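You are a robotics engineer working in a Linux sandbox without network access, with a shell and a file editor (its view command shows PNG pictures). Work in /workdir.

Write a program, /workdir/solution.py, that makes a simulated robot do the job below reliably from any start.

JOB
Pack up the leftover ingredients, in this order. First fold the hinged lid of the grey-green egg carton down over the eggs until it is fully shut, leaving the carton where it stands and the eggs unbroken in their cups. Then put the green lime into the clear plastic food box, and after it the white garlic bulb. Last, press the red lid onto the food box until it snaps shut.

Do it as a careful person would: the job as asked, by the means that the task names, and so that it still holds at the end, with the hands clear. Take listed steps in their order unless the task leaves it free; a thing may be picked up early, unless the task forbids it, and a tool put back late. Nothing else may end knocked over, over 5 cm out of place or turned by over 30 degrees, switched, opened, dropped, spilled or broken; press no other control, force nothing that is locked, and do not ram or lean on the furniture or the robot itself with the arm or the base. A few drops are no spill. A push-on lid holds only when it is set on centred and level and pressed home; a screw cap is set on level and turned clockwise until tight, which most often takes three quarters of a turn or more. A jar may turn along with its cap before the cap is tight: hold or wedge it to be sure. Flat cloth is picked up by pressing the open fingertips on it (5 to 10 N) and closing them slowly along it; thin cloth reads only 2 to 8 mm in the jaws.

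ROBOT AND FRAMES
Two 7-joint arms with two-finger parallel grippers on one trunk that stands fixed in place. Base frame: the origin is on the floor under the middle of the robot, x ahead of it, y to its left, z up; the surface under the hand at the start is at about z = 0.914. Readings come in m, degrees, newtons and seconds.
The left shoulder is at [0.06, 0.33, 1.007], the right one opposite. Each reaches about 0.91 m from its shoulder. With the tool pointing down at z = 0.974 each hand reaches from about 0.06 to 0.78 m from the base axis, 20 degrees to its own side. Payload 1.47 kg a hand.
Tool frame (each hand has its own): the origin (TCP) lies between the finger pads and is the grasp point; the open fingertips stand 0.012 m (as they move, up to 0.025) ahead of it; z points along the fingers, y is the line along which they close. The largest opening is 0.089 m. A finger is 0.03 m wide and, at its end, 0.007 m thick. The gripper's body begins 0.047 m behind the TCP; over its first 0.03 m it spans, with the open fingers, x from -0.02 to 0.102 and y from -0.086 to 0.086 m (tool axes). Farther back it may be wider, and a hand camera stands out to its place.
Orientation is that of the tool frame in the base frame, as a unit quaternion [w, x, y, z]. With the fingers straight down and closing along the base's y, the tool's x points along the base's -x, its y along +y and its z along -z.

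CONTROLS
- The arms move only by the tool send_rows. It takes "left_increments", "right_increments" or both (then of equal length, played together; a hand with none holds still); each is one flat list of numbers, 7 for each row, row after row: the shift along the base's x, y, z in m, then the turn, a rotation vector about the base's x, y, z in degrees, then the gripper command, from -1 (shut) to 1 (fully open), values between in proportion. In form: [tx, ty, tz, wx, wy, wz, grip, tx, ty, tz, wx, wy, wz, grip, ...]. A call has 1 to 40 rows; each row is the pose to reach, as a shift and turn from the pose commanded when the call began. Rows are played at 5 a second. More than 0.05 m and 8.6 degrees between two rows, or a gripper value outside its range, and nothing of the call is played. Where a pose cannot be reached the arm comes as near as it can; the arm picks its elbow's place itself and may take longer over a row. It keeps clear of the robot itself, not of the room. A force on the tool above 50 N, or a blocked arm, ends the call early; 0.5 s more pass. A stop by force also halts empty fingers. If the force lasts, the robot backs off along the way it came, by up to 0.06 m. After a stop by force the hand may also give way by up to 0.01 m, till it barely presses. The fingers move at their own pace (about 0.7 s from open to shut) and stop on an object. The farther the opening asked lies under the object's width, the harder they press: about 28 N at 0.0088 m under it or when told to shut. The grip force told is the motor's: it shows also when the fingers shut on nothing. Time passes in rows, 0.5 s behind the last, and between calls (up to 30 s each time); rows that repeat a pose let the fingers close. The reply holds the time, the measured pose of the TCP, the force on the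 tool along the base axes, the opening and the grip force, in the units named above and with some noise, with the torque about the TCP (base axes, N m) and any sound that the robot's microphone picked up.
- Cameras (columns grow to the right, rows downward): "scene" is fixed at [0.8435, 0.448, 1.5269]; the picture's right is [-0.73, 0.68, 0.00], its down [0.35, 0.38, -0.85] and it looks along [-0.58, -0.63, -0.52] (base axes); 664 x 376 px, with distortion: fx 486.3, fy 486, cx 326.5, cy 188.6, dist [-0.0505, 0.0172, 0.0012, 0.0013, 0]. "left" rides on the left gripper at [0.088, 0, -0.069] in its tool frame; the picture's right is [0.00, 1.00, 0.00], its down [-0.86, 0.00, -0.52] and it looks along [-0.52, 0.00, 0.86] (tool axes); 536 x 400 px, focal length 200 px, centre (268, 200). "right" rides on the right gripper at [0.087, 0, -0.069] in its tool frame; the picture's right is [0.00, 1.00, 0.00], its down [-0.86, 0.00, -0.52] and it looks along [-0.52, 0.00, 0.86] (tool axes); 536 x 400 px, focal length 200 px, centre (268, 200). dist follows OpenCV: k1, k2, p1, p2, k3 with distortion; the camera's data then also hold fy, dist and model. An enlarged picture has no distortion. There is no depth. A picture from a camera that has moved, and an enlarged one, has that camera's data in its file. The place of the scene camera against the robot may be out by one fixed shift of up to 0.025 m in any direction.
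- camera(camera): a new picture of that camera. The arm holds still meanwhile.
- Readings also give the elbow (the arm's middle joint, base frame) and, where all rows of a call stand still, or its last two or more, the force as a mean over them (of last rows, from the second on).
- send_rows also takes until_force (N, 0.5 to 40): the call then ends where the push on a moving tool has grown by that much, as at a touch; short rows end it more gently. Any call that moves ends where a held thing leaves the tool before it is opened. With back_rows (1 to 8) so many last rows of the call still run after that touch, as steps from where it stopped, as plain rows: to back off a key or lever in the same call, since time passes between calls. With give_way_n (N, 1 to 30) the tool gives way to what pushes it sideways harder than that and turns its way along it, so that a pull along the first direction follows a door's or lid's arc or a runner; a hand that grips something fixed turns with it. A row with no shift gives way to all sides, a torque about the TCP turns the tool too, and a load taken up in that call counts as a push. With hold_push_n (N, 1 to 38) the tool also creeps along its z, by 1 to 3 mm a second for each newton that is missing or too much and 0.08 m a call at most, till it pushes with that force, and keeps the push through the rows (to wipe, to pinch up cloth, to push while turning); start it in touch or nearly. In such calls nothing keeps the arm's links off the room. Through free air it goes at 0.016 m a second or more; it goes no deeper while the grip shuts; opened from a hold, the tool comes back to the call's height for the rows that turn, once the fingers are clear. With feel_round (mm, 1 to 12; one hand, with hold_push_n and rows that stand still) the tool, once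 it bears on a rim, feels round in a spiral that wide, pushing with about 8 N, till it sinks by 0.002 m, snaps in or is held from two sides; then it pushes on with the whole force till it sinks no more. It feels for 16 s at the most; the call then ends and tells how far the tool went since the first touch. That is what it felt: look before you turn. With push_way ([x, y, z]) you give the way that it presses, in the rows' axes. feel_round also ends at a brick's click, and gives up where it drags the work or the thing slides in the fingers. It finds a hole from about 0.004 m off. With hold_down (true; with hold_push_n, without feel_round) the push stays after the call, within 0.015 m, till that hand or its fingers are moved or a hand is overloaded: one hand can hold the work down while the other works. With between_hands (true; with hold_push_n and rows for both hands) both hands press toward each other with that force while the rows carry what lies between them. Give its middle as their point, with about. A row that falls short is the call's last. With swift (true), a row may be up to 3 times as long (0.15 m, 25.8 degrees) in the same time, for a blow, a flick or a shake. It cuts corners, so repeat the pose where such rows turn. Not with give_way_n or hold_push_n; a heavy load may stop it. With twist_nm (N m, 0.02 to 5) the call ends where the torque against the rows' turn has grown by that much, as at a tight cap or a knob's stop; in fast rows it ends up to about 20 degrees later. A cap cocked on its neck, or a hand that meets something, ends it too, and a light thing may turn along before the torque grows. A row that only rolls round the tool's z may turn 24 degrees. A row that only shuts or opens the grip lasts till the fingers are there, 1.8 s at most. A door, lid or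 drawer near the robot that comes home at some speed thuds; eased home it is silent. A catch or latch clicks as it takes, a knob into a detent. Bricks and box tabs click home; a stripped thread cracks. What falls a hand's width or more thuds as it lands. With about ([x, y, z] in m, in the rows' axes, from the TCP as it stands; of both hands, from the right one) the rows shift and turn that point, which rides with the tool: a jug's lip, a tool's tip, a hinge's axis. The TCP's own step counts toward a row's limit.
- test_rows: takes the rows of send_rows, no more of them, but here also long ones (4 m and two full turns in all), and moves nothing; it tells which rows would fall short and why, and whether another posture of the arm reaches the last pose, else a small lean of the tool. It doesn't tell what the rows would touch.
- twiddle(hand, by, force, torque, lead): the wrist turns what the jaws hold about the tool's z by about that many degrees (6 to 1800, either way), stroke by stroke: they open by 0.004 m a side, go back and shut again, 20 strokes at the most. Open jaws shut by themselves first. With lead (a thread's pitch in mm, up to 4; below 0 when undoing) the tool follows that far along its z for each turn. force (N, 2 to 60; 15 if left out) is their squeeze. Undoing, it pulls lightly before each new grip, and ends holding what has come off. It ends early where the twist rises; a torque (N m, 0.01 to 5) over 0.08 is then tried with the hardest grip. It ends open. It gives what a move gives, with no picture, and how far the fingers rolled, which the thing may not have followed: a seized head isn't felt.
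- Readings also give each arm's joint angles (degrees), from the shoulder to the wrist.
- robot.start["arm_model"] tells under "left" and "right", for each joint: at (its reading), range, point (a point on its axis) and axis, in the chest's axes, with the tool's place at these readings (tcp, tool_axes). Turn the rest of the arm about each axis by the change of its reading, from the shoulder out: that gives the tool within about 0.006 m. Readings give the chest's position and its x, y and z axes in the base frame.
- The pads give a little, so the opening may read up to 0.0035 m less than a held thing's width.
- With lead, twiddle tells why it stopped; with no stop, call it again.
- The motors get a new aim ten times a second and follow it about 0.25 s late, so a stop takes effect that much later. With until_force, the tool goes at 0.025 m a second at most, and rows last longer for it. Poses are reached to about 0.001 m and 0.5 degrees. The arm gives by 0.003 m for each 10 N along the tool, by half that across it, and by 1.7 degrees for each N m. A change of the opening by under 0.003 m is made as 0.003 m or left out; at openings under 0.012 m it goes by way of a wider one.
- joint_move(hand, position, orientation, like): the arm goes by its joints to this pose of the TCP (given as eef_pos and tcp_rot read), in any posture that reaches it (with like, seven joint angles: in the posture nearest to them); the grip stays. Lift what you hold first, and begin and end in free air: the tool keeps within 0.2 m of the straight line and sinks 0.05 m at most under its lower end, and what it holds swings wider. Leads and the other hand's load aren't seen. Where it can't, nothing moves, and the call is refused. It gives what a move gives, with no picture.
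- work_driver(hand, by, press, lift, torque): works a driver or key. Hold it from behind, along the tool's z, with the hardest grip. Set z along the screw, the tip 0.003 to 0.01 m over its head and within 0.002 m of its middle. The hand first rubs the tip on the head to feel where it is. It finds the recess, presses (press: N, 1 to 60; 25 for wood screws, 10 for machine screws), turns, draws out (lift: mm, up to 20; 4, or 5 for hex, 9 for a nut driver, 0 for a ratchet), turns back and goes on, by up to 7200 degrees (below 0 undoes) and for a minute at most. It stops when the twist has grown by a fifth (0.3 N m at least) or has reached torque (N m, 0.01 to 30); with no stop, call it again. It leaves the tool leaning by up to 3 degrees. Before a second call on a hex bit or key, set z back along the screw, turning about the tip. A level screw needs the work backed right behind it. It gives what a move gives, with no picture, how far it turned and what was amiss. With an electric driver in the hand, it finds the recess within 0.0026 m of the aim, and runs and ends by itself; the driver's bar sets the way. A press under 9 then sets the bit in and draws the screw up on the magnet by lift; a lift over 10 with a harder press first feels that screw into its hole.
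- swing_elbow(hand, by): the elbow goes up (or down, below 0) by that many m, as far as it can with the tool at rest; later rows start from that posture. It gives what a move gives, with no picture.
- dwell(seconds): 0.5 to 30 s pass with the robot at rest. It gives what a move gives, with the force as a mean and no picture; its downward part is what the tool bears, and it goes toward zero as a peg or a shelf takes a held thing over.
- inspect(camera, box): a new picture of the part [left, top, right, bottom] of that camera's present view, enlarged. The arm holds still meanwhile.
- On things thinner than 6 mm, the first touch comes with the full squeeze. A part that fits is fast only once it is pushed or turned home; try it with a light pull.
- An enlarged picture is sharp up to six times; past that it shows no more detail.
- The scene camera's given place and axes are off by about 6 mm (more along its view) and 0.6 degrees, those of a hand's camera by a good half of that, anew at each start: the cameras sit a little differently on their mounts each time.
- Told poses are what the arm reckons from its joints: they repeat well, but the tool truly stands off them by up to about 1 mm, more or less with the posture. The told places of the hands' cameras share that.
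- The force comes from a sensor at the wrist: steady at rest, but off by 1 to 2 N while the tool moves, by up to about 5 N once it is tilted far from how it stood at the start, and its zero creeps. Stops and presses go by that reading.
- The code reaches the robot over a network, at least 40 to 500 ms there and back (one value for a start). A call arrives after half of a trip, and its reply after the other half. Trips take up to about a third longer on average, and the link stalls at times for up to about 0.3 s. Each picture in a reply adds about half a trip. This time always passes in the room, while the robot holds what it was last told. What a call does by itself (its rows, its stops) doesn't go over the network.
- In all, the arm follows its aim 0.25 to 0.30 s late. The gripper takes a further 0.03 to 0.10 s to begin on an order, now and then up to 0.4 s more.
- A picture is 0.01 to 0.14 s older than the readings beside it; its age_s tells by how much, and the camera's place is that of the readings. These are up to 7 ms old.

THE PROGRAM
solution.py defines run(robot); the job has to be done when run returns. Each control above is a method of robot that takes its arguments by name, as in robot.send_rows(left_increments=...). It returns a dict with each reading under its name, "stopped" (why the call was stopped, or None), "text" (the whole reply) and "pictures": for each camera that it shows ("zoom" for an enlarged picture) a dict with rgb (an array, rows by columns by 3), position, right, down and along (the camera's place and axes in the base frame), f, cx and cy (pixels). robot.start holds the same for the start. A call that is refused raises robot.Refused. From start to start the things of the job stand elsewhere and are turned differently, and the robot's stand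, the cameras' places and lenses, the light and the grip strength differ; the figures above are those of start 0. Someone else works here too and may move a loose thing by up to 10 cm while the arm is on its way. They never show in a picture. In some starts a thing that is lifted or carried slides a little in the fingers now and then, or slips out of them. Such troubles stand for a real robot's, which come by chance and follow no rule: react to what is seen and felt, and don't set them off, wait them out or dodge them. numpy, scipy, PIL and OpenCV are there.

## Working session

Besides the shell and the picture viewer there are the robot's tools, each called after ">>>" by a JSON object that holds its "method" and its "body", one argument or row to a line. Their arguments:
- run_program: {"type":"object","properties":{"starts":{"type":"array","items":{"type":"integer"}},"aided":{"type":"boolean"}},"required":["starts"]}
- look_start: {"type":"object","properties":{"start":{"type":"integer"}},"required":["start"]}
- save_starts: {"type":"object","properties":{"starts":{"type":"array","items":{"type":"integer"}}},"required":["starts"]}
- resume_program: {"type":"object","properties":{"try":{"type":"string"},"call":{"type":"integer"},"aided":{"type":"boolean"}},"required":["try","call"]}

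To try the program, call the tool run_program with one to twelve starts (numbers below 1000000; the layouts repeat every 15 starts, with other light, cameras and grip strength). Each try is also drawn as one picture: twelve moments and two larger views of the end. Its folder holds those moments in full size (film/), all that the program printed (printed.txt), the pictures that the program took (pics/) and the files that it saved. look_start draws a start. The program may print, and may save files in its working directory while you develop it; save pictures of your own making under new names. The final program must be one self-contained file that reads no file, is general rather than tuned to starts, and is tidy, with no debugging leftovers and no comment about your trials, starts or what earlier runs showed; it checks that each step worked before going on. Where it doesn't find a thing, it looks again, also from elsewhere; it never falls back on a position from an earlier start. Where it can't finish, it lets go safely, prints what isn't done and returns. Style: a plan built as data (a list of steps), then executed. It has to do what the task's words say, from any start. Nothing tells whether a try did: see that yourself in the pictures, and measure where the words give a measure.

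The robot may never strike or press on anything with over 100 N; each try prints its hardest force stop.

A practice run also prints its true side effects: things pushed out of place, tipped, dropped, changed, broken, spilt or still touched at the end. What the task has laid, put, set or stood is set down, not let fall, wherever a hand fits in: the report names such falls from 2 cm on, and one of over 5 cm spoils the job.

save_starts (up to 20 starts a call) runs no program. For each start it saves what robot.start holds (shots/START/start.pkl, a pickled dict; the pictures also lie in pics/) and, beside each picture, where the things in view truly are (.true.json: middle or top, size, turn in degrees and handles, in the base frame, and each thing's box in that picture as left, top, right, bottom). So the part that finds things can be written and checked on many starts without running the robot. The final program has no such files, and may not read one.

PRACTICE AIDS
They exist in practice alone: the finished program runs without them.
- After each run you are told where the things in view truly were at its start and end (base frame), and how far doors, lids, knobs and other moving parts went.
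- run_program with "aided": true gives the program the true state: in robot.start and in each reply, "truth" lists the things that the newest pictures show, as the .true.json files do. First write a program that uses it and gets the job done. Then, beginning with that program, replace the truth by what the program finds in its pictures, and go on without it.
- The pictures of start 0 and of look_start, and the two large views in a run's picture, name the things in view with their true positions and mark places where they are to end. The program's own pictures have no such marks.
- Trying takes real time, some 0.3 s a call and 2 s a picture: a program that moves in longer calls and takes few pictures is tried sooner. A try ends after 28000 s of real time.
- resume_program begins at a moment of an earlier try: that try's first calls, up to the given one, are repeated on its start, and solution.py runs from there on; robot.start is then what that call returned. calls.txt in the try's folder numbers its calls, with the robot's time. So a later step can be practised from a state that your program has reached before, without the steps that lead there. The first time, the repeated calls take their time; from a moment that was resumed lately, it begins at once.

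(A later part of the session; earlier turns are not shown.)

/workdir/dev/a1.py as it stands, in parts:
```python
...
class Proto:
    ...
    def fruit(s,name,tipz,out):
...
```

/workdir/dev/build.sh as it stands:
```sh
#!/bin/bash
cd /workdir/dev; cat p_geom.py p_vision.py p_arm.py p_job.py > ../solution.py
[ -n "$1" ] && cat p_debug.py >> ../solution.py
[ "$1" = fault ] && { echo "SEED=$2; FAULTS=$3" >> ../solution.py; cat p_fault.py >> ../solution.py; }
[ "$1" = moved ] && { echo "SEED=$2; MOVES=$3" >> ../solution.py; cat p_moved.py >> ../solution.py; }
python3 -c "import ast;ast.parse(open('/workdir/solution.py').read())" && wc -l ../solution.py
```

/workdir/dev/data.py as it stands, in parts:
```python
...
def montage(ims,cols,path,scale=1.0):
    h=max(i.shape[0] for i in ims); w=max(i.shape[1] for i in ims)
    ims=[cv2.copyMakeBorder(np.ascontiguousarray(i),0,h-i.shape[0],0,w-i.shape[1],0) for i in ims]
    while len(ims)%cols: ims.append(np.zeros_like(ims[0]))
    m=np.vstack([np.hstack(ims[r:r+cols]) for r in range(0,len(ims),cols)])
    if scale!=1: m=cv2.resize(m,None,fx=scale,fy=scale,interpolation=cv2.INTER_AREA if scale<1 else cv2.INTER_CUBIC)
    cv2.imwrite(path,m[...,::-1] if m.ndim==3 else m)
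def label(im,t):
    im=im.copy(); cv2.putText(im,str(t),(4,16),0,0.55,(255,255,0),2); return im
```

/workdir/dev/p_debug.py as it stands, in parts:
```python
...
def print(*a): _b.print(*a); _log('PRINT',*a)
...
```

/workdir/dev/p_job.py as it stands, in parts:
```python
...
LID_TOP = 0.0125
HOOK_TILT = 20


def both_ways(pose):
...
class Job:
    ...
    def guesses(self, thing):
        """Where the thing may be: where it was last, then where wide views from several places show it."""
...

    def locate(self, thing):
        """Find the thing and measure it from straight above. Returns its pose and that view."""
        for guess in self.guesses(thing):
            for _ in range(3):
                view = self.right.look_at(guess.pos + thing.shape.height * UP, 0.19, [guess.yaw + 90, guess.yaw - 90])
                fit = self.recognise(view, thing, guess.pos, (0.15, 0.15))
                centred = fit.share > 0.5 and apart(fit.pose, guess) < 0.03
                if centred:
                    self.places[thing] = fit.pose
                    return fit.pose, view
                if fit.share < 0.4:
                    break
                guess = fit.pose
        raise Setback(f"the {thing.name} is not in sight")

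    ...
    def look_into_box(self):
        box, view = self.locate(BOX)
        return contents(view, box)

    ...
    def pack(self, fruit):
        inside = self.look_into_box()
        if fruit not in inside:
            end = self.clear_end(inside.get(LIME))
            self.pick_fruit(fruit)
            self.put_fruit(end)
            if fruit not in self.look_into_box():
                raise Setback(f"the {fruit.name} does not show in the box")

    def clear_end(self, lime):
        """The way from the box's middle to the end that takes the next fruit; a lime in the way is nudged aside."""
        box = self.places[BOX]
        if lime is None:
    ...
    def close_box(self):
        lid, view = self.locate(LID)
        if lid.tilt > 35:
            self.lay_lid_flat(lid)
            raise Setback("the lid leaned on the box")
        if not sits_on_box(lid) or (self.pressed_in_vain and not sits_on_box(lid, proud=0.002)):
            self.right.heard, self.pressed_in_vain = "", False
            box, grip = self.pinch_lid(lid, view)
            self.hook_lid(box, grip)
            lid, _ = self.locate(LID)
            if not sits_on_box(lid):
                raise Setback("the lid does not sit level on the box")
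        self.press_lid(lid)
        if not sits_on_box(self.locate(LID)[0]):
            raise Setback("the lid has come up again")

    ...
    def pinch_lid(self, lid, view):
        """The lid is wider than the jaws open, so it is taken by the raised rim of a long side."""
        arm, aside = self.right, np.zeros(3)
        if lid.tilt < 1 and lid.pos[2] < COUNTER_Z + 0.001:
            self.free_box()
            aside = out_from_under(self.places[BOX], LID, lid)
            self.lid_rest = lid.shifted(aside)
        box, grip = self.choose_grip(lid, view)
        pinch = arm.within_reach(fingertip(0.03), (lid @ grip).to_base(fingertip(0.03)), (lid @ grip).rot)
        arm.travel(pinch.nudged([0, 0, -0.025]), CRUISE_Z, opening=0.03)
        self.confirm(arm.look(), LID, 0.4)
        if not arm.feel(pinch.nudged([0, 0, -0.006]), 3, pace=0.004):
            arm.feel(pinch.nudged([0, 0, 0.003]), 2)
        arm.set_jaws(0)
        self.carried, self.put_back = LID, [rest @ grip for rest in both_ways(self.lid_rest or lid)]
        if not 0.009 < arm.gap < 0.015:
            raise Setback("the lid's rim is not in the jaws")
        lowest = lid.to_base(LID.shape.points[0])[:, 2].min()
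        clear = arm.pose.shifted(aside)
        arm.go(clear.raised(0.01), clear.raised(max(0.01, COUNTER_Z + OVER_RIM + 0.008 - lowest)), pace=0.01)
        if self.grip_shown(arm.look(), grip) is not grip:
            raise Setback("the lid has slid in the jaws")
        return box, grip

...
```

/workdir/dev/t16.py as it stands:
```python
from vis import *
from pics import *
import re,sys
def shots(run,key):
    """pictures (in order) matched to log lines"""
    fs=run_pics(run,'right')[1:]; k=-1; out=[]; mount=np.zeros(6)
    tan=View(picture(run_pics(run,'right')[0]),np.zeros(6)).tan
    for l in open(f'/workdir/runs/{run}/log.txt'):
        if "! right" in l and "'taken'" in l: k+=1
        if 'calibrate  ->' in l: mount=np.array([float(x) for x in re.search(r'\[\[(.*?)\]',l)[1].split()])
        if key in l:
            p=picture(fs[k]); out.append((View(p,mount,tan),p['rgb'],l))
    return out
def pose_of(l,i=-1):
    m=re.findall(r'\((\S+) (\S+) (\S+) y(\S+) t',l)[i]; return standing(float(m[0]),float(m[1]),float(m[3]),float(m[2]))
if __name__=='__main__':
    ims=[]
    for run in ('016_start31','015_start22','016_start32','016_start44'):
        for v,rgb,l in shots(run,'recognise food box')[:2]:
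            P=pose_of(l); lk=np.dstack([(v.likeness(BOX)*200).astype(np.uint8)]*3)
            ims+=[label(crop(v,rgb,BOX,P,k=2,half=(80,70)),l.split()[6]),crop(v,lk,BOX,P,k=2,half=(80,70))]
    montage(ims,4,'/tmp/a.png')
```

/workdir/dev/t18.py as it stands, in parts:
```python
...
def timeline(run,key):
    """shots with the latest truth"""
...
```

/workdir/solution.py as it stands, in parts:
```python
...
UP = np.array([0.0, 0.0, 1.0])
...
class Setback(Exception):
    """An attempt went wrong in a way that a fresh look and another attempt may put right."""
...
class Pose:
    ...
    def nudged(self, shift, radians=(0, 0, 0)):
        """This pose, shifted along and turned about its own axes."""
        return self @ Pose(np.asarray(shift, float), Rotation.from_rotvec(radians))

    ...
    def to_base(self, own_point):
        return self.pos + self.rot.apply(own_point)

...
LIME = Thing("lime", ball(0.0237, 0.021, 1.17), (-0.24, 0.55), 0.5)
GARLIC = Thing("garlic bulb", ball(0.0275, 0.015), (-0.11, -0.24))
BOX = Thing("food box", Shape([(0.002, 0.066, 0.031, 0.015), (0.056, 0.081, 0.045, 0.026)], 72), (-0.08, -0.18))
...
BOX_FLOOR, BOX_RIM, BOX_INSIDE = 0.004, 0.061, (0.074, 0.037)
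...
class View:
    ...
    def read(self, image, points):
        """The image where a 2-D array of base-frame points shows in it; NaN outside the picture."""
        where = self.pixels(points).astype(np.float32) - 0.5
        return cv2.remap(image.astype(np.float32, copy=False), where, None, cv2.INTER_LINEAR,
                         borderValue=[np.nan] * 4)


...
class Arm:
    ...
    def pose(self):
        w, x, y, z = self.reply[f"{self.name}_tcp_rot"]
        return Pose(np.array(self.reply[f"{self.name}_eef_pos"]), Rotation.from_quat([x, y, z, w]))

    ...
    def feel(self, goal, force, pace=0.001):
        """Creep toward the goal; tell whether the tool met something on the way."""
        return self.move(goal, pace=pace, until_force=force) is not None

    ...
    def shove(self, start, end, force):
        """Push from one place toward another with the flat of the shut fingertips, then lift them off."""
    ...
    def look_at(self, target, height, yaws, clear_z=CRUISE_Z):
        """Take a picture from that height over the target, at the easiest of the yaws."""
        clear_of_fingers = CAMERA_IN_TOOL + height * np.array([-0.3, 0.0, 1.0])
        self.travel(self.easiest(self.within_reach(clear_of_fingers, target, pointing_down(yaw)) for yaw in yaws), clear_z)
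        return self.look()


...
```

View /tmp/a.png

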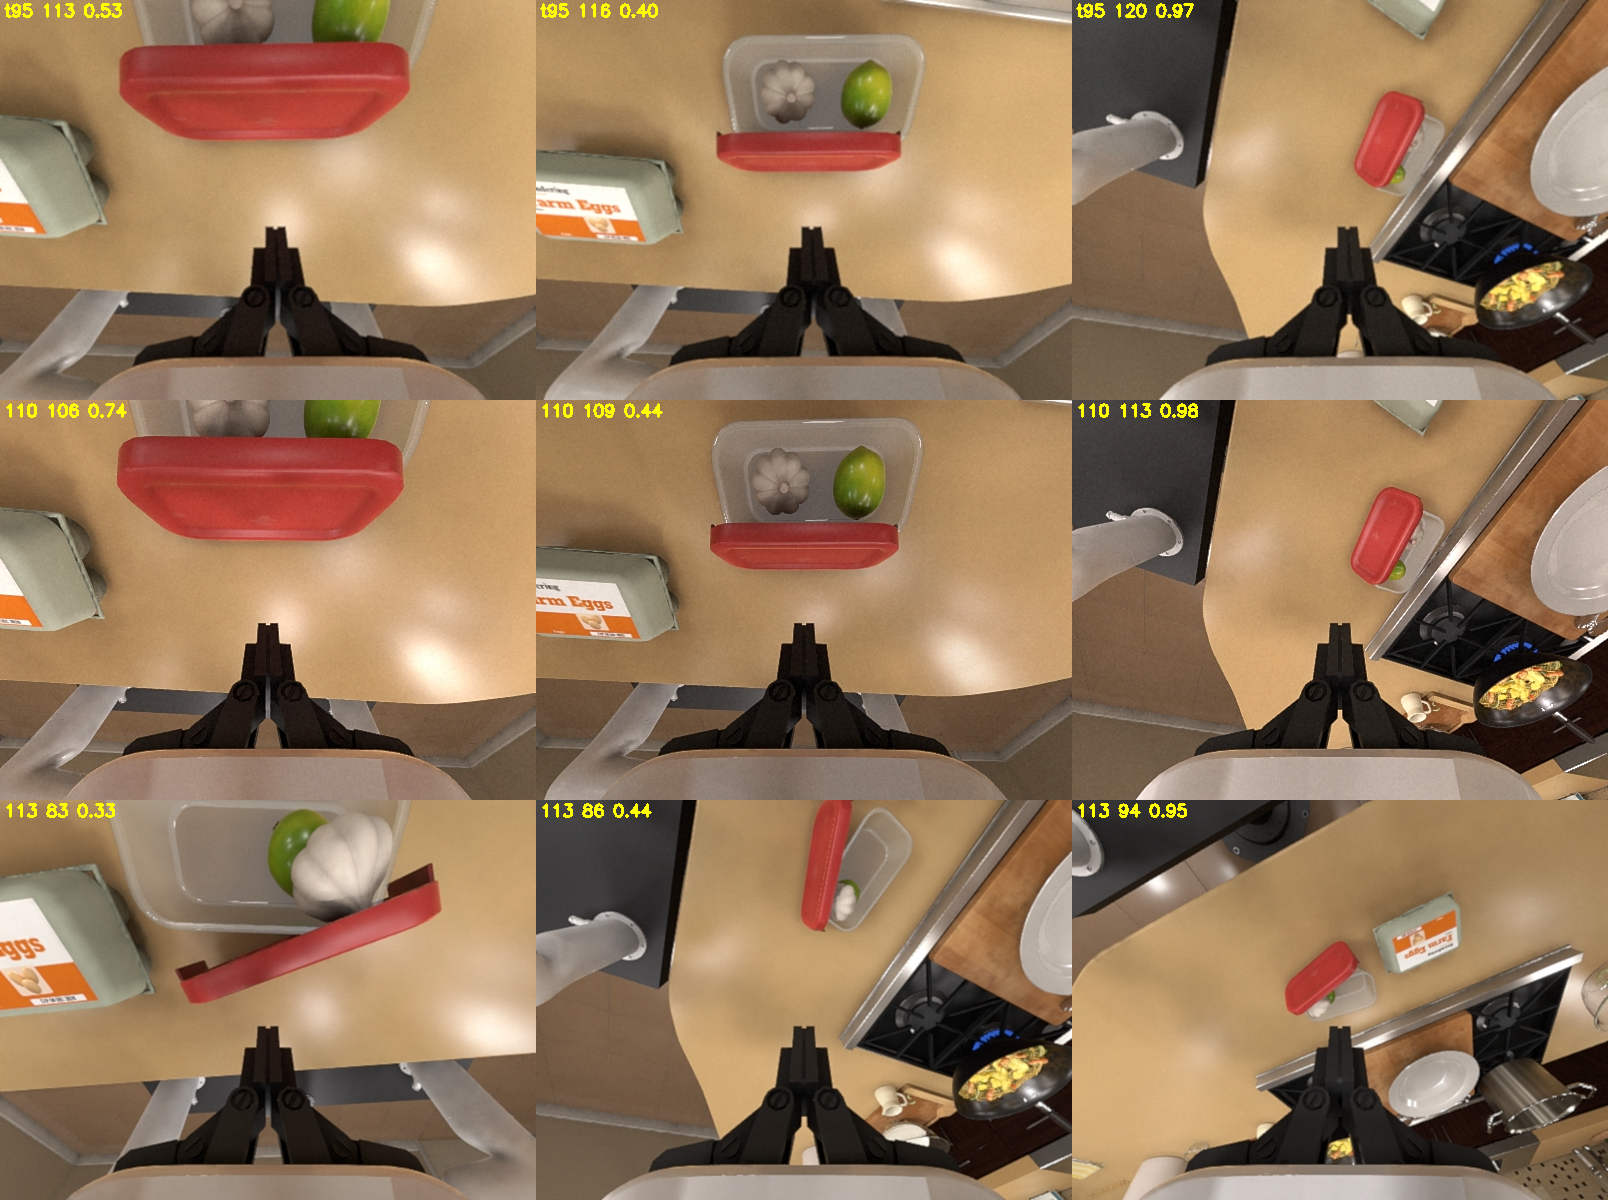

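```bash
cd /workdir; grep "contents" runs/027_start113/log.txt; cat > dev/t27.py <<'E'
import re,glob,numpy as np
D=[];only=[]
for f in sorted(glob.glob('/workdir/runs/02[2-7]_*/log.txt')):
    for l in open(f):
        if ' contents ' in l:
            m={k:np.array([float(x) for x in v.split()[:2]]) for k,v in re.findall(r'(lime|garlic bulb):\((.*?)\)',l)}
            if len(m)==2: D.append((np.linalg.norm(m['lime']-m['garlic bulb']),f.split('/')[-2]))
            elif 'garlic bulb' in m: only.append((f.split('/')[-2],l.strip()))
D.sort(); print(len(D),[(round(d,4),r) for d,r in D[:10]],D[-1]); print(only)
E
python3 dev/t27.py; grep -c . runs/027_start116/log.txt; awk '/DROP lid/{f=1} f{print; n++} n>70{exit}' runs/027_start116/log.txt | grep -v ' ! '
```

```text
 26    57 contents  -> {}
 34    74 contents  -> {}
 49    98 contents  -> {lime:(-0.0361 -0.0038 0.0040 y-42.1 t0.0)}
 51    99 contents  -> {lime:(-0.0360 -0.0038 0.0040 y-41.5 t0.0)}
 65   123 contents  -> {garlic bulb:(-0.0460 0.0020 0.0040 y0.0 t0.0)}
91 [(np.float64(0.0619), '026_start98'), (np.float64(0.0622), '027_start116'), (np.float64(0.063), '026_start99'), (np.float64(0.0637), '027_start112'), (np.float64(0.0667), '027_start109'), (np.float64(0.0683), '027_start111'), (np.float64(0.0686), '022_start62'), (np.float64(0.0692), '022_start60'), (np.float64(0.0692), '022_start60'), (np.float64(0.0692), '022_start60')] (np.float64(0.08363785028323001), '026_start104')
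[('027_start113', '65   123 contents  -> {garlic bulb:(-0.0460 0.0020 0.0040 y0.0 t0.0)}')]
220
 90   158 DROP lid 3 0.2816094642430182 (0.5226 -0.1815 1.0336 y-23.7 t20.0)
 91   159 PRINT press the red lid onto the food box: the right hand did not get through: the held thing left the tool
 94   164       truth garlic bulb [0.567, -0.144, 0.944] 53.0 0
 94   164       truth lid [0.543, -0.139, 0.982] 159.0 11
 94   164 recognise red lid -> 0.70 (0.5422 -0.1386 0.9735 y159.5 t10.9)
 97   166 recognise red lid -> 0.99 (0.5429 -0.1385 0.9736 y159.3 t10.9)
 97   166 choose_grip  -> [(0.5448 -0.1329 0.9140 y156.1 t0.0) (0.0000 -0.0423 0.0381 y180.0 t0.0)]
 99   170 still_there red lid 0.86 (0.5430 -0.1382 0.9736 y159.3 t10.9) was (0.5429 -0.1385 0.9736 y159.3 t10.9)
100   172 feel left 0.0007 at (0.5556 -0.1082 1.0246 y-20.6 t11.1) -> False
101   175 feel left 0.0005 at (0.5566 -0.1061 1.0164 y-20.7 t10.7) -> False
102   176 set_jaws 0.000 gap 0.0000 at (0.5566 -0.1061 1.0164 y-21.2 t10.7) -> None
102   176 PRINT press the red lid onto the food box: the lid's rim is not in the jaws
105   181       truth lid [0.543, -0.14, 0.982] 160.0 11
105   181 recognise red lid -> 0.88 (0.5435 -0.1391 0.9732 y159.6 t8.9)
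108   183 recognise red lid -> 0.99 (0.5432 -0.1394 0.9738 y160.0 t10.8)
108   183 choose_grip  -> [(0.5448 -0.1329 0.9140 y156.1 t0.0) (0.0000 -0.0423 0.0381 y180.0 t0.0)]
110   188 still_there red lid 0.86 (0.5434 -0.1390 0.9739 y159.9 t10.8) was (0.5432 -0.1394 0.9738 y160.0 t10.8)
111   189 feel left 0.0005 at (0.5558 -0.1084 1.0246 y-20.0 t10.7) -> False
112   192 feel left 0.0005 at (0.5566 -0.1073 1.0163 y-20.1 t10.7) -> False
113   193 set_jaws 0.000 gap 0.0000 at (0.5565 -0.1071 1.0164 y-20.0 t11.1) -> None
113   193 PRINT press the red lid onto the food box: the lid's rim is not in the jaws
116   198       truth lid [0.543, -0.141, 0.982] 160.0 11
116   198 recognise red lid -> 0.88 (0.5432 -0.1397 0.9730 y159.6 t9.0)
119   201 recognise red lid -> 0.99 (0.5428 -0.1406 0.9736 y159.7 t10.6)
119   201 choose_grip  -> [(0.5448 -0.1329 0.9140 y156.1 t0.0) (0.0000 -0.0423 0.0381 y180.0 t0.0)]
121   205 still_there red lid 0.86 (0.5433 -0.1401 0.9737 y159.8 t10.6) was (0.5428 -0.1406 0.9736 y159.7 t10.6)
122   207 feel left 0.0004 at (0.5561 -0.1100 1.0244 y-20.3 t10.8) -> False
123   210 feel left 0.0010 at (0.5557 -0.1078 1.0166 y-20.3 t10.6) -> True
124   211 set_jaws 0.000 gap 0.0000 at (0.5557 -0.1078 1.0166 y-20.3 t10.6) -> None
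124   211 PRINT press the red lid onto the food box: the lid's rim is not in the jaws
127   216       truth lid [0.543, -0.142, 0.982] 160.0 11
127   216 recognise red lid -> 0.88 (0.5432 -0.1409 0.9729 y160.4 t9.0)
130   218 recognise red lid -> 0.99 (0.5428 -0.1414 0.9734 y160.4 t11.2)
130   218 choose_grip  -> [(0.5448 -0.1329 0.9140 y156.1 t0.0) (0.0000 -0.0423 0.0381 y180.0 t0.0)]
132   222 still_there red lid 0.86 (0.5432 -0.1411 0.9735 y160.5 t11.2) was (0.5428 -0.1414 0.9734 y160.4 t11.2)
133   224 feel left 0.0004 at (0.5554 -0.1106 1.0246 y-19.4 t11.0) -> False
134   227 feel left 0.0010 at (0.5548 -0.1097 1.0162 y-19.8 t11.3) -> False
135   228 set_jaws 0.000 gap 0.0000 at (0.5547 -0.1098 1.0160 y-19.8 t11.3) -> None
135   228 PRINT press the red lid onto the food box: the lid's rim is not in the jaws
138   233       truth lid [0.543, -0.144, 0.981] 161.0 11
138   233 recognise red lid -> 0.87 (0.5431 -0.1426 0.9728 y160.6 t9.2)
141   235 recognise red lid -> 0.99 (0.5428 -0.1432 0.9730 y160.9 t11.0)
141   235 choose_grip  -> [(0.5448 -0.1329 0.9140 y156.1 t0.0) (0.0000 -0.0423 0.0381 y180.0 t0.0)]
143   240 still_there red lid 0.85 (0.5429 -0.1429 0.9731 y160.7 t11.0) was (0.5428 -0.1432 0.9730 y160.9 t11.0)
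144   242 feel left 0.0007 at (0.5550 -0.1130 1.0242 y-19.5 t10.8) -> False
145   244 feel left 0.0006 at (0.5552 -0.1107 1.0161 y-19.1 t11.0) -> False
146   245 set_jaws 0.000 gap 0.0000 at (0.5552 -0.1106 1.0156 y-19.1 t11.0) -> None
146   245 PRINT press the red lid onto the food box: the lid's rim is not in the jaws
150   251       truth lid [0.544, -0.142, 0.981] 163.0 10
150   251 recognise red lid -> 0.88 (0.5448 -0.1412 0.9727 y162.6 t8.0)
153   253 recognise red lid -> 0.99 (0.5444 -0.1420 0.9730 y162.8 t9.9)
153   253 choose_grip  -> [(0.5448 -0.1329 0.9140 y156.1 t0.0) (0.0000 -0.0423 0.0381 y180.0 t0.0)]
```

```bash
cd /workdir/dev; cat > t26.py <<'E'
from t18 import *
ims=[]
for key,ns in (('recognise red',('94','97')),('still_there red',('99',))):
    for v,rgb,l,T,prev in timeline('027_start116',key):
        if l.split()[0] in ns:
            im=rgb.copy()
            ims.append(label(im,l.split()[0]))
montage(ims,3,'/tmp/a.png')
E
python3 t26.py; cd ..;  awk '/DROP lid/{f=1} f{n++; if(n>70) print}' runs/027_start116/log.txt | grep -v ' ! '; grep "truth food" runs/027_start116/log.txt
```

```text
155   257 still_there red lid 0.85 (0.5447 -0.1415 0.9731 y162.9 t9.9) was (0.5444 -0.1420 0.9730 y162.8 t9.9)
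156   259 feel left 0.0008 at (0.5556 -0.1090 1.0235 y-17.0 t9.6) -> False
157   262 feel left 0.0019 at (0.5565 -0.1091 1.0164 y-17.5 t10.0) -> False
158   263 set_jaws 0.000 gap 0.0000 at (0.5566 -0.1093 1.0159 y-17.6 t10.0) -> None
158   263 PRINT press the red lid onto the food box: the lid's rim is not in the jaws
161   268       truth lime [0.507, -0.117, 0.94] -119.0 111
161   268       truth food box [0.544, -0.133, 0.944] 155.0 0
161   268       truth garlic bulb [0.566, -0.145, 0.944] 52.0 0
161   268       truth lid [0.546, -0.143, 0.98] 165.0 7
161   268 recognise red lid -> 0.89 (0.5463 -0.1419 0.9711 y165.0 t5.8)
164   270 recognise red lid -> 0.99 (0.5460 -0.1425 0.9716 y165.1 t7.5)
164   270 choose_grip  -> [(0.5448 -0.1329 0.9140 y156.1 t0.0) (0.0000 -0.0423 0.0381 y180.0 t0.0)]
166   275 still_there red lid 0.85 (0.5463 -0.1421 0.9717 y165.2 t7.5) was (0.5460 -0.1425 0.9716 y165.1 t7.5)
167   277 feel left 0.0006 at (0.5577 -0.1074 1.0202 y-14.8 t7.7) -> False
168   279 feel left 0.0025 at (0.5569 -0.1077 1.0139 y-14.8 t7.7) -> True
169   280 set_jaws 0.000 gap 0.0120 at (0.5570 -0.1077 1.0144 y-14.8 t7.7) -> None
171   282       truth lime [0.507, -0.117, 0.94] -120.0 111
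171   282       truth food box [0.543, -0.134, 0.944] 154.0 0
171   282       truth garlic bulb [0.565, -0.147, 0.944] 51.0 0
171   282       truth lid [0.546, -0.146, 1.016] 165.0 7
171   282 grip_shown 0.84 d [-1.0774  1.3435 -0.3961] rot [ 1.4 -0.6 -0.5] -> (0.0000 -0.0423 0.0381 y180.0 t0.0)
173   284       truth lid [0.545, -0.134, 1.024] 156.0 21
173   284 grip_shown 0.76 d [-0.9748  1.5223 -1.0304] rot [ 0.8 -0.7  0.2] -> (0.0000 -0.0423 0.0381 y180.0 t0.0)
173   284 still_there food box 0.37 (0.5444 -0.1305 0.9140 y154.2 t0.0) was (0.5448 -0.1329 0.9140 y156.1 t0.0)
176   291 feel left 0.0008 at (0.5651 -0.0856 1.0066 y-24.1 t20.1) -> False
178   296 feel left 0.0067 at (0.5603 -0.0989 1.0073 y-23.8 t0.5) -> True
179   297 set_jaws 0.024 gap 0.0244 at (0.5603 -0.0989 1.0073 y-23.8 t0.5) -> None
183   302       truth lime [0.507, -0.125, 0.94] -118.0 111
183   302       truth food box [0.543, -0.14, 0.944] 156.0 0
183   302       truth garlic bulb [0.566, -0.152, 0.944] 53.0 0
183   302       truth lid [0.543, -0.14, 0.975] 155.0 0
183   302 recognise red lid -> 0.99 (0.5433 -0.1404 0.9662 y155.8 t0.4)
185   304 still_there red lid 0.84 (0.5433 -0.1405 0.9662 y156.0 t0.4) was (0.5433 -0.1404 0.9662 y155.8 t0.4)
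186   309 feel left 0.0072 at (0.5433 -0.1407 1.0035 y65.9 t0.1) -> True
187   313 push 12 z 1.0034 F [-3.2, -1.5, 11.8]  -> None
188   316 push 20 z 1.0030 F [-4.7, -2.1, 20.0]  -> None
189   320 push 28 z 1.0018 F [-5.8, -2.7, 27.0] heard: snap -> None
194   325       truth lime [0.506, -0.124, 0.94] -119.0 111
194   325       truth food box [0.542, -0.14, 0.944] 155.0 0
194   325       truth garlic bulb [0.565, -0.152, 0.944] 53.0 0
194   325       truth lid [0.542, -0.14, 0.973] 155.0 0
194   325 recognise red lid -> 0.98 (0.5424 -0.1406 0.9649 y155.7 t0.4)
194   325 PRINT All done.
 16    33       truth food box [0.548, -0.133, 0.944] 156.0 0
 57   111       truth food box [0.545, -0.132, 0.944] 156.0 0
161   268       truth food box [0.544, -0.133, 0.944] 155.0 0
171   282       truth food box [0.543, -0.134, 0.944] 154.0 0
183   302       truth food box [0.543, -0.14, 0.944] 156.0 0
194   325       truth food box [0.542, -0.14, 0.944] 155.0 0
```

View /tmp/a.png

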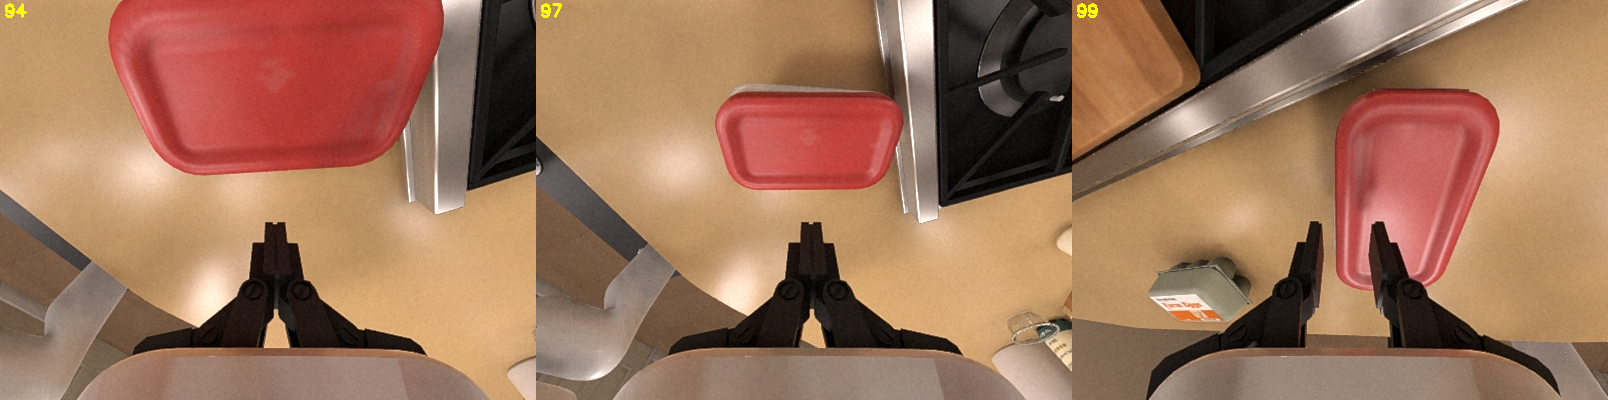

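```bash
cd /workdir/dev; python3 - <<'E'
s=open('p_job.py').read()
def rep(a,b):
    global s
    assert s.count(a)==1,(s.count(a),a); s=s.replace(a,b)
rep('''HOOK_TILT = 20
''','''HOOK_TILT = 20
LEANING = 35
''')
rep('''    def locate(self, thing):
        """Find the thing and measure it from straight above. Returns its pose and that view."""
        for guess in self.guesses(thing):
            for _ in range(3):
                view = self.right.look_at(guess.pos + thing.shape.height * UP, 0.19, [guess.yaw + 90, guess.yaw - 90])
''','''    def close_view(self, thing, pose):
        """From straight above, or from the side that it faces if the thing leans on something."""
        if pose.tilt > LEANING:
            return self.right.look_at(pose.to_base(0.1 * UP), 0.16, [pose.yaw, pose.yaw + 180])
        return self.right.look_at(pose.pos + thing.shape.height * UP, 0.19, [pose.yaw + 90, pose.yaw - 90])

    def locate(self, thing):
        """Find the thing and measure it from close by. Returns its pose and that view."""
        for guess in self.guesses(thing):
            for _ in range(3):
                view = self.close_view(thing, guess)
''')
rep('''        if lid.tilt > 35:''','''        if lid.tilt > LEANING:''')
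rep('''            if fruit not in self.look_into_box():
                raise Setback(f"the {fruit.name} does not show in the box")
''','''            inside = self.look_into_box()
        if fruit not in inside:
            raise Setback(f"the {fruit.name} does not show in the box")
        if LIME not in inside:
            self.level_off(np.copysign(1, inside[GARLIC].pos[0]))
            raise Setback("the garlic bulb lay on top of the lime")

    def level_off(self, side):
        """Sweep what stands above the rim at that end of the box toward the other end."""
        self.right.shove(*(self.places[BOX].to_base([along, 0, BOX_RIM + 0.005]) for along in (0.1 * side, 0)), 5)
''')
rep('''            arm.feel(pinch.nudged([0, 0, 0.003]), 2)''','''            arm.feel(pinch.nudged([0, 0, 0.012]), 2)''')
open('p_job.py','w').write(s)
E
./build.sh fault 5 "['lime','garlic bulb','lid']; SCATTER=0"; diff <(tail -32 ../runs/027_start95/solution.py) <(tail -32 ../solution.py); grep -n "^SEED" ../runs/027_start95/solution.py
```

```text
1084 ../solution.py
1040:SEED=5; FAULTS=['lime','garlic bulb','lid']; SCATTER=0
```

>>> {"method": "run_program", "body": {
  "starts": [95,110,113,116],
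  "aided": true
}}

```text
start 95: the program ran to its end; ended at 594 s after 259 calls; force stops 0; side effects: none; picture: runs/028_start95/film.png
truly, at the start (base frame, m): egg box lid middle [0.543, 0.18, 1.007], turned to 75.0 degrees (shut 0.0, open 150.0); lime middle [0.579, -0.311, 0.937], turned -87.0 degrees; food box middle [0.61, -0.065, 0.944], turned -84.0 degrees; garlic bulb middle [0.398, -0.222, 0.94], turned 97.0 degrees; egg middle [0.455, 0.18, 0.947], turned 180.0 degrees; egg middle [0.455, 0.23, 0.947], turned 180.0 degrees; egg middle [0.505, 0.18, 0.947], turned 180.0 degrees; egg box middle [0.48, 0.18, 0.931], turned -90.0 degrees; egg middle [0.505, 0.23, 0.947], turned 180.0 degrees; lid middle [0.37, -0.064, 0.922], turned -90.0 degrees
truly, at the end (base frame, m): egg box lid middle [0.48, 0.18, 0.973], turned to -0.0 degrees (shut 0.0, open 150.0); lime middle [0.617, -0.107, 0.941], turned -116.0 degrees; food box middle [0.61, -0.065, 0.944], turned -85.0 degrees; egg box middle [0.48, 0.18, 0.931], turned -90.0 degrees
truly, parts that move: egg box lid turns from 0 (shut) to 150 (open) degrees: 75 at the start, -0 to 75 on the way, -0 at the end
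put the lime into the food box: the right hand did not get through: the held thing left the tool
put the lime into the food box: a finger met something beside the lime
put the lime into the food box: a finger met something beside the lime
put the lime into the food box: a finger met something beside the lime
put the garlic bulb into the food box: the right hand did not get through: the held thing left the tool
put the garlic bulb into the food box: the garlic bulb has been moved
press the red lid onto the food box: the right hand did not get through: the held thing left the tool
press the red lid onto the food box: the lid leaned on the box
press the red lid onto the food box: the right hand did not get through: stopped in row 7 (right hand): the held thing left the tool; the commanded pose is now the measured one
press the red lid onto the food box: the red lid is not in sight
press the red lid onto the food box: the red lid is not in sight
press the red lid onto the food box: the red lid is not in sight
press the red lid onto the food box: the red lid is not in sight
press the red lid onto the food box: the red lid is not in sight
press the red lid onto the food box: the red lid is not in sight
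press the red lid onto the food box: the red lid is not in sight
press the red lid onto the food box: the red lid is not in sight
press the red lid onto the food box: the red lid is not in sight
Not done: press the red lid onto the food box

start 110: the program ran to its end; ended at 583 s after 291 calls; force stops 0; side effects: none; picture: runs/028_start110/film.png
truly, at the start (base frame, m): egg box lid middle [0.543, 0.18, 1.007], turned to 75.0 degrees (shut 0.0, open 150.0); lime middle [0.579, -0.311, 0.937], turned -87.0 degrees; food box middle [0.61, -0.065, 0.944], turned -84.0 degrees; garlic bulb middle [0.398, -0.222, 0.94], turned 97.0 degrees; egg middle [0.455, 0.18, 0.947], turned 180.0 degrees; egg middle [0.455, 0.23, 0.947], turned 180.0 degrees; egg middle [0.505, 0.18, 0.947], turned 180.0 degrees; egg box middle [0.48, 0.18, 0.931], turned -90.0 degrees; egg middle [0.505, 0.23, 0.947], turned 180.0 degrees; lid middle [0.37, -0.064, 0.922], turned -90.0 degrees
truly, at the end (base frame, m): egg box lid middle [0.48, 0.18, 0.973], turned to -0.0 degrees (shut 0.0, open 150.0); lime middle [0.62, -0.109, 0.939], turned -174.0 degrees; food box middle [0.61, -0.064, 0.944], turned -84.0 degrees; garlic bulb middle [0.611, -0.03, 0.944], turned 39.0 degrees; lid middle [0.51, -0.242, 0.963], turned -98.0 degrees; egg box middle [0.48, 0.18, 0.931], turned -90.0 degrees; burner cap middle [0.87, -0.198, 0.929], turned -90.0 degrees
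truly, parts that move: egg box lid turns from 0 (shut) to 150 (open) degrees: 75 at the start, -0 to 75 on the way, -0 at the end
put the lime into the food box: the right hand did not get through: the held thing left the tool
put the garlic bulb into the food box: the right hand did not get through: the held thing left the tool
press the red lid onto the food box: the right hand did not get through: the held thing left the tool
press the red lid onto the food box: the lid leaned on the box
press the red lid onto the food box: the lid leaned on the box
press the red lid onto the food box: the lid leaned on the box
press the red lid onto the food box: the lid leaned on the box
press the red lid onto the food box: the lid leaned on the box
press the red lid onto the food box: the lid leaned on the box
press the red lid onto the food box: the red lid has been moved
press the red lid onto the food box: the red lid has been moved
press the red lid onto the food box: the lid leaned on the box
press the red lid onto the food box: the lid leaned on the box
press the red lid onto the food box: the lid leaned on the box
Not done: press the red lid onto the food box

start 113: the program ran to its end; ended at 410 s after 170 calls; force stops 0; side effects: none; picture: runs/028_start113/film.png
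truly, at the start (base frame, m): egg box lid middle [0.543, 0.23, 1.007], turned to 75.0 degrees (shut 0.0, open 150.0); lime middle [0.665, -0.019, 0.937], turned 66.0 degrees; food box middle [0.523, 0.036, 0.944], turned 82.0 degrees; garlic bulb middle [0.51, -0.151, 0.94], turned -15.0 degrees; egg middle [0.455, 0.23, 0.947], turned 180.0 degrees; egg middle [0.455, 0.28, 0.947], turned 180.0 degrees; egg middle [0.505, 0.23, 0.947], turned 180.0 degrees; egg box middle [0.48, 0.23, 0.931], turned -90.0 degrees; egg middle [0.505, 0.28, 0.947], turned 180.0 degrees; lid middle [0.37, 0.0, 0.922], turned -90.0 degrees
truly, at the end (base frame, m): egg box lid middle [0.48, 0.23, 0.973], turned to -0.0 degrees (shut 0.0, open 150.0); lime middle [0.509, 0.002, 0.941], turned 47.0 degrees; food box middle [0.523, 0.036, 0.944], turned 82.0 degrees; garlic bulb middle [0.535, -0.016, 0.979], turned -3.0 degrees; egg box middle [0.48, 0.23, 0.931], turned -90.0 degrees
truly, parts that move: egg box lid turns from 0 (shut) to 150 (open) degrees: 75 at the start, -0 to 75 on the way, -0 at the end
put the lime into the food box: the fruit did not get to the bottom of the box
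put the garlic bulb into the food box: the right hand did not get through: the held thing left the tool
put the garlic bulb into the food box: the garlic bulb is not in sight
put the garlic bulb into the food box: the garlic bulb is not in sight
put the garlic bulb into the food box: the garlic bulb is not in sight
put the garlic bulb into the food box: the garlic bulb is not in sight
put the garlic bulb into the food box: the garlic bulb is not in sight
put the garlic bulb into the food box: the garlic bulb is not in sight
put the garlic bulb into the food box: the garlic bulb is not in sight
Not done: put the garlic bulb into the food box; press the red lid onto the food box

start 116: the program ran to its end; ended at 326 s after 193 calls; force stops 0; side effects: none; picture: runs/028_start116/film.png
truly, at the start (base frame, m): egg box lid middle [0.493, 0.23, 1.007], turned to 75.0 degrees (shut 0.0, open 150.0); lime middle [0.564, -0.374, 0.937], turned 148.0 degrees; food box middle [0.548, -0.133, 0.944], turned 156.0 degrees; garlic bulb middle [0.546, -0.277, 0.94], turned -11.0 degrees; egg middle [0.405, 0.23, 0.947], turned 180.0 degrees; egg middle [0.455, 0.23, 0.947], turned 180.0 degrees; egg box middle [0.43, 0.23, 0.931], turned -90.0 degrees; egg middle [0.405, 0.28, 0.947], turned 180.0 degrees; egg middle [0.455, 0.28, 0.947], turned 180.0 degrees; lid middle [0.32, -0.152, 0.922], turned -90.0 degrees
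truly, at the end (base frame, m): egg box lid middle [0.43, 0.23, 0.973], turned to -0.0 degrees (shut 0.0, open 150.0); food box middle [0.546, -0.139, 0.944], turned 156.0 degrees; lid middle [0.546, -0.139, 0.973], turned 156.0 degrees; burner cap middle [0.82, -0.148, 0.929], turned -90.0 degrees; egg box middle [0.43, 0.23, 0.931], turned -90.0 degrees
truly, parts that move: egg box lid turns from 0 (shut) to 150 (open) degrees: 75 at the start, -0 to 75 on the way, -0 at the end
put the lime into the food box: the right hand did not get through: the held thing left the tool
put the garlic bulb into the food box: the fruit did not get to the bottom of the box
press the red lid onto the food box: the right hand did not get through: the held thing left the tool
press the red lid onto the food box: the lid's rim is not in the jaws
press the red lid onto the food box: the lid's rim is not in the jaws
press the red lid onto the food box: the lid's rim is not in the jaws
press the red lid onto the food box: the lid's rim is not in the jaws
press the red lid onto the food box: the lid's rim is not in the jaws
press the red lid onto the food box: the lid's rim is not in the jaws
All done.
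```

```bash
cd /workdir; for s in 95 110; do echo == $s; awk '/DROP lid/{f=1} f{print; n++} n>95{exit}' runs/028_start$s/log.txt | grep -v ' ! ' | cut -c1-150 | grep -v "truth lime\|truth garlic\|truth egg" | head -52; done
```

```text
== 95
132   272 DROP lid 2 0.7481589341876114 (0.5152 -0.0694 1.0369 y94.2 t16.2)
133   274 PRINT press the red lid onto the food box: the right hand did not get through: the held thing left the tool
136   279       truth lid [0.556, -0.058, 0.96] -85.0 58
136   279 recognise red lid -> 0.46 (0.5683 -0.0671 0.9573 y95.1 t61.7)
139   285 recognise red lid -> 0.39 (0.6019 -0.0442 0.9765 y110.9 t50.3)
141   288 recognise red lid -> 0.97 (0.5653 -0.0581 0.9519 y94.9 t55.7)
143   291 recognise red lid -> 0.96 (0.5636 -0.0580 0.9544 y95.1 t56.7)
145   300 feel left 0.0005 at (0.5386 0.0504 0.9683 y5.6 t0.1) -> False
147   314 feel left 0.0009 at (0.5550 -0.1296 0.9689 y5.0 t0.2) -> False
148   316 PRINT press the red lid onto the food box: the lid leaned on the box
151   320       truth lid [0.55, -0.175, 0.922] -53.0 0
151   320 recognise red lid -> 0.86 (0.5512 -0.1758 0.9140 y127.5 t0.0)
154   324 recognise red lid -> 0.83 (0.5510 -0.1756 0.9140 y127.3 t0.0)
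157   328 recognise food box -> 0.89 (0.6119 -0.0663 0.9140 y95.5 t0.0)
157   328 choose_grip  -> [(0.6119 -0.0663 0.9140 y95.5 t0.0) (0.0000 0.0423 0.0381 y-0.0 t0.0)]
159   334 still_there red lid 0.89 (0.5505 -0.1750 0.9140 y127.5 t0.0) was (0.5510 -0.1756 0.9140 y127.3 t0.0)
160   336 feel left 0.0005 at (0.5177 -0.2009 0.9580 y127.5 t0.3) -> False
161   339 feel left 0.0116 at (0.5177 -0.2007 0.9517 y127.2 t0.1) -> True
162   341 set_jaws 0.000 gap 0.0121 at (0.5178 -0.2006 0.9520 y127.2 t0.1) -> None
164   344       truth lid [0.541, -0.192, 1.007] -53.0 0
164   344 grip_shown 0.82 d [ 0.6777 -0.9259 -0.6203] rot [-2.1  1.5 -0.8] -> (0.0000 0.0423 0.0381 y-0.0 t0.0)
165   347 PRINT press the red lid onto the food box: the right hand did not get through: stopped in row 7 (right hand): the held thing left the tool; 
168   352       truth lid [0.661, -0.047, 0.961] -85.0 57
168   352 recognise red lid -> 0.23 (0.5946 -0.0538 1.0128 y88.2 t32.3)
171   358 recognise red lid -> 0.35 (0.6021 -0.0481 0.9843 y102.4 t44.5)
173   361 recognise red lid -> 0.00 None
175   367 recognise red lid -> 0.30 (0.5973 -0.1098 1.0236 y96.2 t5.5)
177   375 recognise red lid -> 0.29 (0.6760 -0.1269 0.9198 y132.3 t33.5)
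179   380 recognise red lid -> 0.00 None
179   380 PRINT press the red lid onto the food box: the red lid is not in sight
181   384 recognise red lid -> 0.36 (0.6074 -0.0480 0.9772 y101.3 t40.5)
183   387 recognise red lid -> 0.00 None
185   394 recognise red lid -> 0.32 (0.6544 -0.1080 1.0445 y92.6 t19.9)
187   402 recognise red lid -> 0.17 (0.6318 -0.0949 0.9541 y97.6 t57.5)
189   407 recognise red lid -> 0.00 None
189   407 PRINT press the red lid onto the food box: the red lid is not in sight
191   410 recognise red lid -> 0.35 (0.5893 -0.0498 1.0076 y72.5 t63.7)
193   414 recognise red lid -> 0.00 None
195   420 recognise red lid -> 0.32 (0.6585 -0.1046 1.0407 y92.9 t15.4)
197   428 recognise red lid -> 0.18 (0.5844 -0.1009 0.9980 y119.4 t29.4)
199   433 recognise red lid -> 0.00 None
199   433 PRINT press the red lid onto the food box: the red lid is not in sight
201   438 recognise red lid -> 0.37 (0.6105 -0.0498 0.9748 y81.1 t49.7)
203   441 recognise red lid -> 0.00 None
205   447 recognise red lid -> 0.33 (0.6049 -0.1059 1.0275 y148.4 t88.4)
207   456 recognise red lid -> 0.31 (0.6872 -0.1394 0.9076 y127.6 t33.1)
209   461 recognise red lid -> 0.00 None
209   461 PRINT press the red lid onto the food box: the red lid is not in sight
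211   465 recognise red lid -> 0.38 (0.5693 -0.0466 1.0337 y65.7 t65.3)
213   469 recognise red lid -> 0.00 None
215   476 recognise red lid -> 0.33 (0.6040 -0.1100 1.0367 y153.0 t86.9)
217   484 recognise red lid -> 0.25 (0.6461 -0.1058 0.9435 y120.2 t63.9)
== 110
103   190 DROP lid 2 0.7042122204151133 (0.5130 -0.0675 1.0384 y95.2 t15.8)
104   192 PRINT press the red lid onto the food box: the right hand did not get through: the held thing left the tool
107   196       truth lid [0.525, -0.062, 0.963] -89.0 90
107   196 recognise red lid -> 0.42 (0.5128 -0.0483 0.9433 y84.7 t83.3)
110   201 recognise red lid -> 0.74 (0.5210 -0.0588 0.9643 y90.2 t88.9)
113   210 feel left 0.0010 at (0.5362 0.0511 0.9674 y0.1 t0.4) -> False
115   223 feel left 0.0008 at (0.5363 -0.1289 0.9675 y0.2 t0.3) -> False
116   226 PRINT press the red lid onto the food box: the lid leaned on the box
119   229       truth lid [0.509, -0.225, 0.963] -101.0 90
119   229 recognise red lid -> 0.62 (0.4970 -0.2179 0.9499 y78.2 t84.9)
122   234 recognise red lid -> 0.71 (0.5033 -0.2208 0.9623 y78.3 t88.2)
124   242 feel left 0.0036 at (0.4968 -0.3321 0.9716 y-11.7 t0.2) -> True
126   246 feel left 0.1498 at (0.5023 -0.3018 0.9760 y-11.6 t0.4) -> True
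127   248 PRINT press the red lid onto the food box: the lid leaned on the box
130   252       truth lid [0.512, -0.201, 0.963] -100.0 90
130   252 recognise red lid -> 0.57 (0.4853 -0.2137 0.9204 y80.2 t78.3)
133   257 recognise red lid -> 0.53 (0.4701 -0.2409 0.9128 y83.9 t69.2)
136   260 recognise red lid -> 0.42 (0.4950 -0.2119 0.9419 y79.1 t37.8)
139   264 recognise red lid -> 0.70 (0.5175 -0.2027 0.9618 y80.3 t87.5)
141   267 recognise red lid -> 0.77 (0.5175 -0.2019 0.9626 y80.0 t87.7)
143   275 feel left 0.0016 at (0.5219 -0.0911 0.9699 y-10.1 t0.4) -> True
145   280 feel left 0.1418 at (0.5153 -0.1288 0.9763 y-10.1 t0.6) -> True
147   283 PRINT press the red lid onto the food box: the lid leaned on the box
150   286       truth lid [0.509, -0.232, 0.963] -100.0 90
150   286 recognise red lid -> 0.60 (0.4934 -0.2187 0.9370 y79.8 t81.9)
153   291 recognise red lid -> 0.70 (0.5052 -0.2277 0.9639 y79.6 t88.6)
156   294 recognise red lid -> 0.76 (0.5052 -0.2282 0.9643 y79.7 t88.8)
158   302 feel left 0.0041 at (0.5019 -0.3399 0.9720 y-10.6 t0.3) -> True
160   307 feel left 0.1431 at (0.5073 -0.3027 0.9762 y-10.6 t0.6) -> True
161   309 PRINT press the red lid onto the food box: the lid leaned on the box
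164   313       truth lid [0.513, -0.202, 0.963] -99.0 90
164   313 recognise red lid -> 0.50 (0.4629 -0.2320 0.8677 y85.2 t25.6)
167   317 recognise red lid -> 0.36 (0.5208 -0.2332 0.9184 y82.3 t18.8)
170   323 recognise red lid -> 0.72 (0.5189 -0.2035 0.9613 y80.6 t87.5)
172   326 recognise red lid -> 0.76 (0.5184 -0.2031 0.9623 y81.2 t87.7)
174   334 feel left 0.0018 at (0.4874 -0.3096 0.9699 y-8.9 t0.4) -> True
176   338 feel left 0.1473 at (0.4921 -0.2771 0.9755 y-8.9 t0.7) -> True
177   341 PRINT press the red lid onto the food box: the lid leaned on the box
180   344       truth lid [0.518, -0.176, 0.963] -99.0 90
180   344 recognise red lid -> 0.60 (0.4997 -0.1813 0.9388 y81.4 t82.2)
183   349 recognise red lid -> 0.58 (0.4591 -0.2397 0.8904 y82.3 t60.0)
186   353 recognise red lid -> 0.48 (0.4881 -0.2066 0.9014 y90.1 t41.9)
189   358 recognise red lid -> 0.72 (0.5244 -0.1780 0.9600 y81.4 t87.4)
191   361 recognise red lid -> 0.77 (0.5235 -0.1768 0.9623 y81.3 t87.6)
193   369 feel left 0.0014 at (0.5260 -0.0649 0.9690 y-8.6 t0.2) -> True
195   374 feel left 0.1382 at (0.5191 -0.1072 0.9729 y-8.6 t0.2) -> True
196   376 PRINT press the red lid onto the food box: the lid leaned on the box
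199   379       truth lid [0.514, -0.216, 0.963] -98.0 90
199   379 recognise red lid -> 0.62 (0.4947 -0.2017 0.9295 y81.7 t79.8)
202   385 recognise red lid -> 0.67 (0.4888 -0.2032 0.9291 y83.0 t17.2)
202   385 choose_grip  -> [(0.6088 -0.0632 0.9140 y-83.8 t0.0) (0.0000 -0.0423 0.0381 y180.0 t0.0)]
205   392 still_there red lid 0.00 (0.4888 -0.2032 0.9291 y83.0 t17.2) was (0.4888 -0.2032 0.9291 y83.0 t17.2)
```

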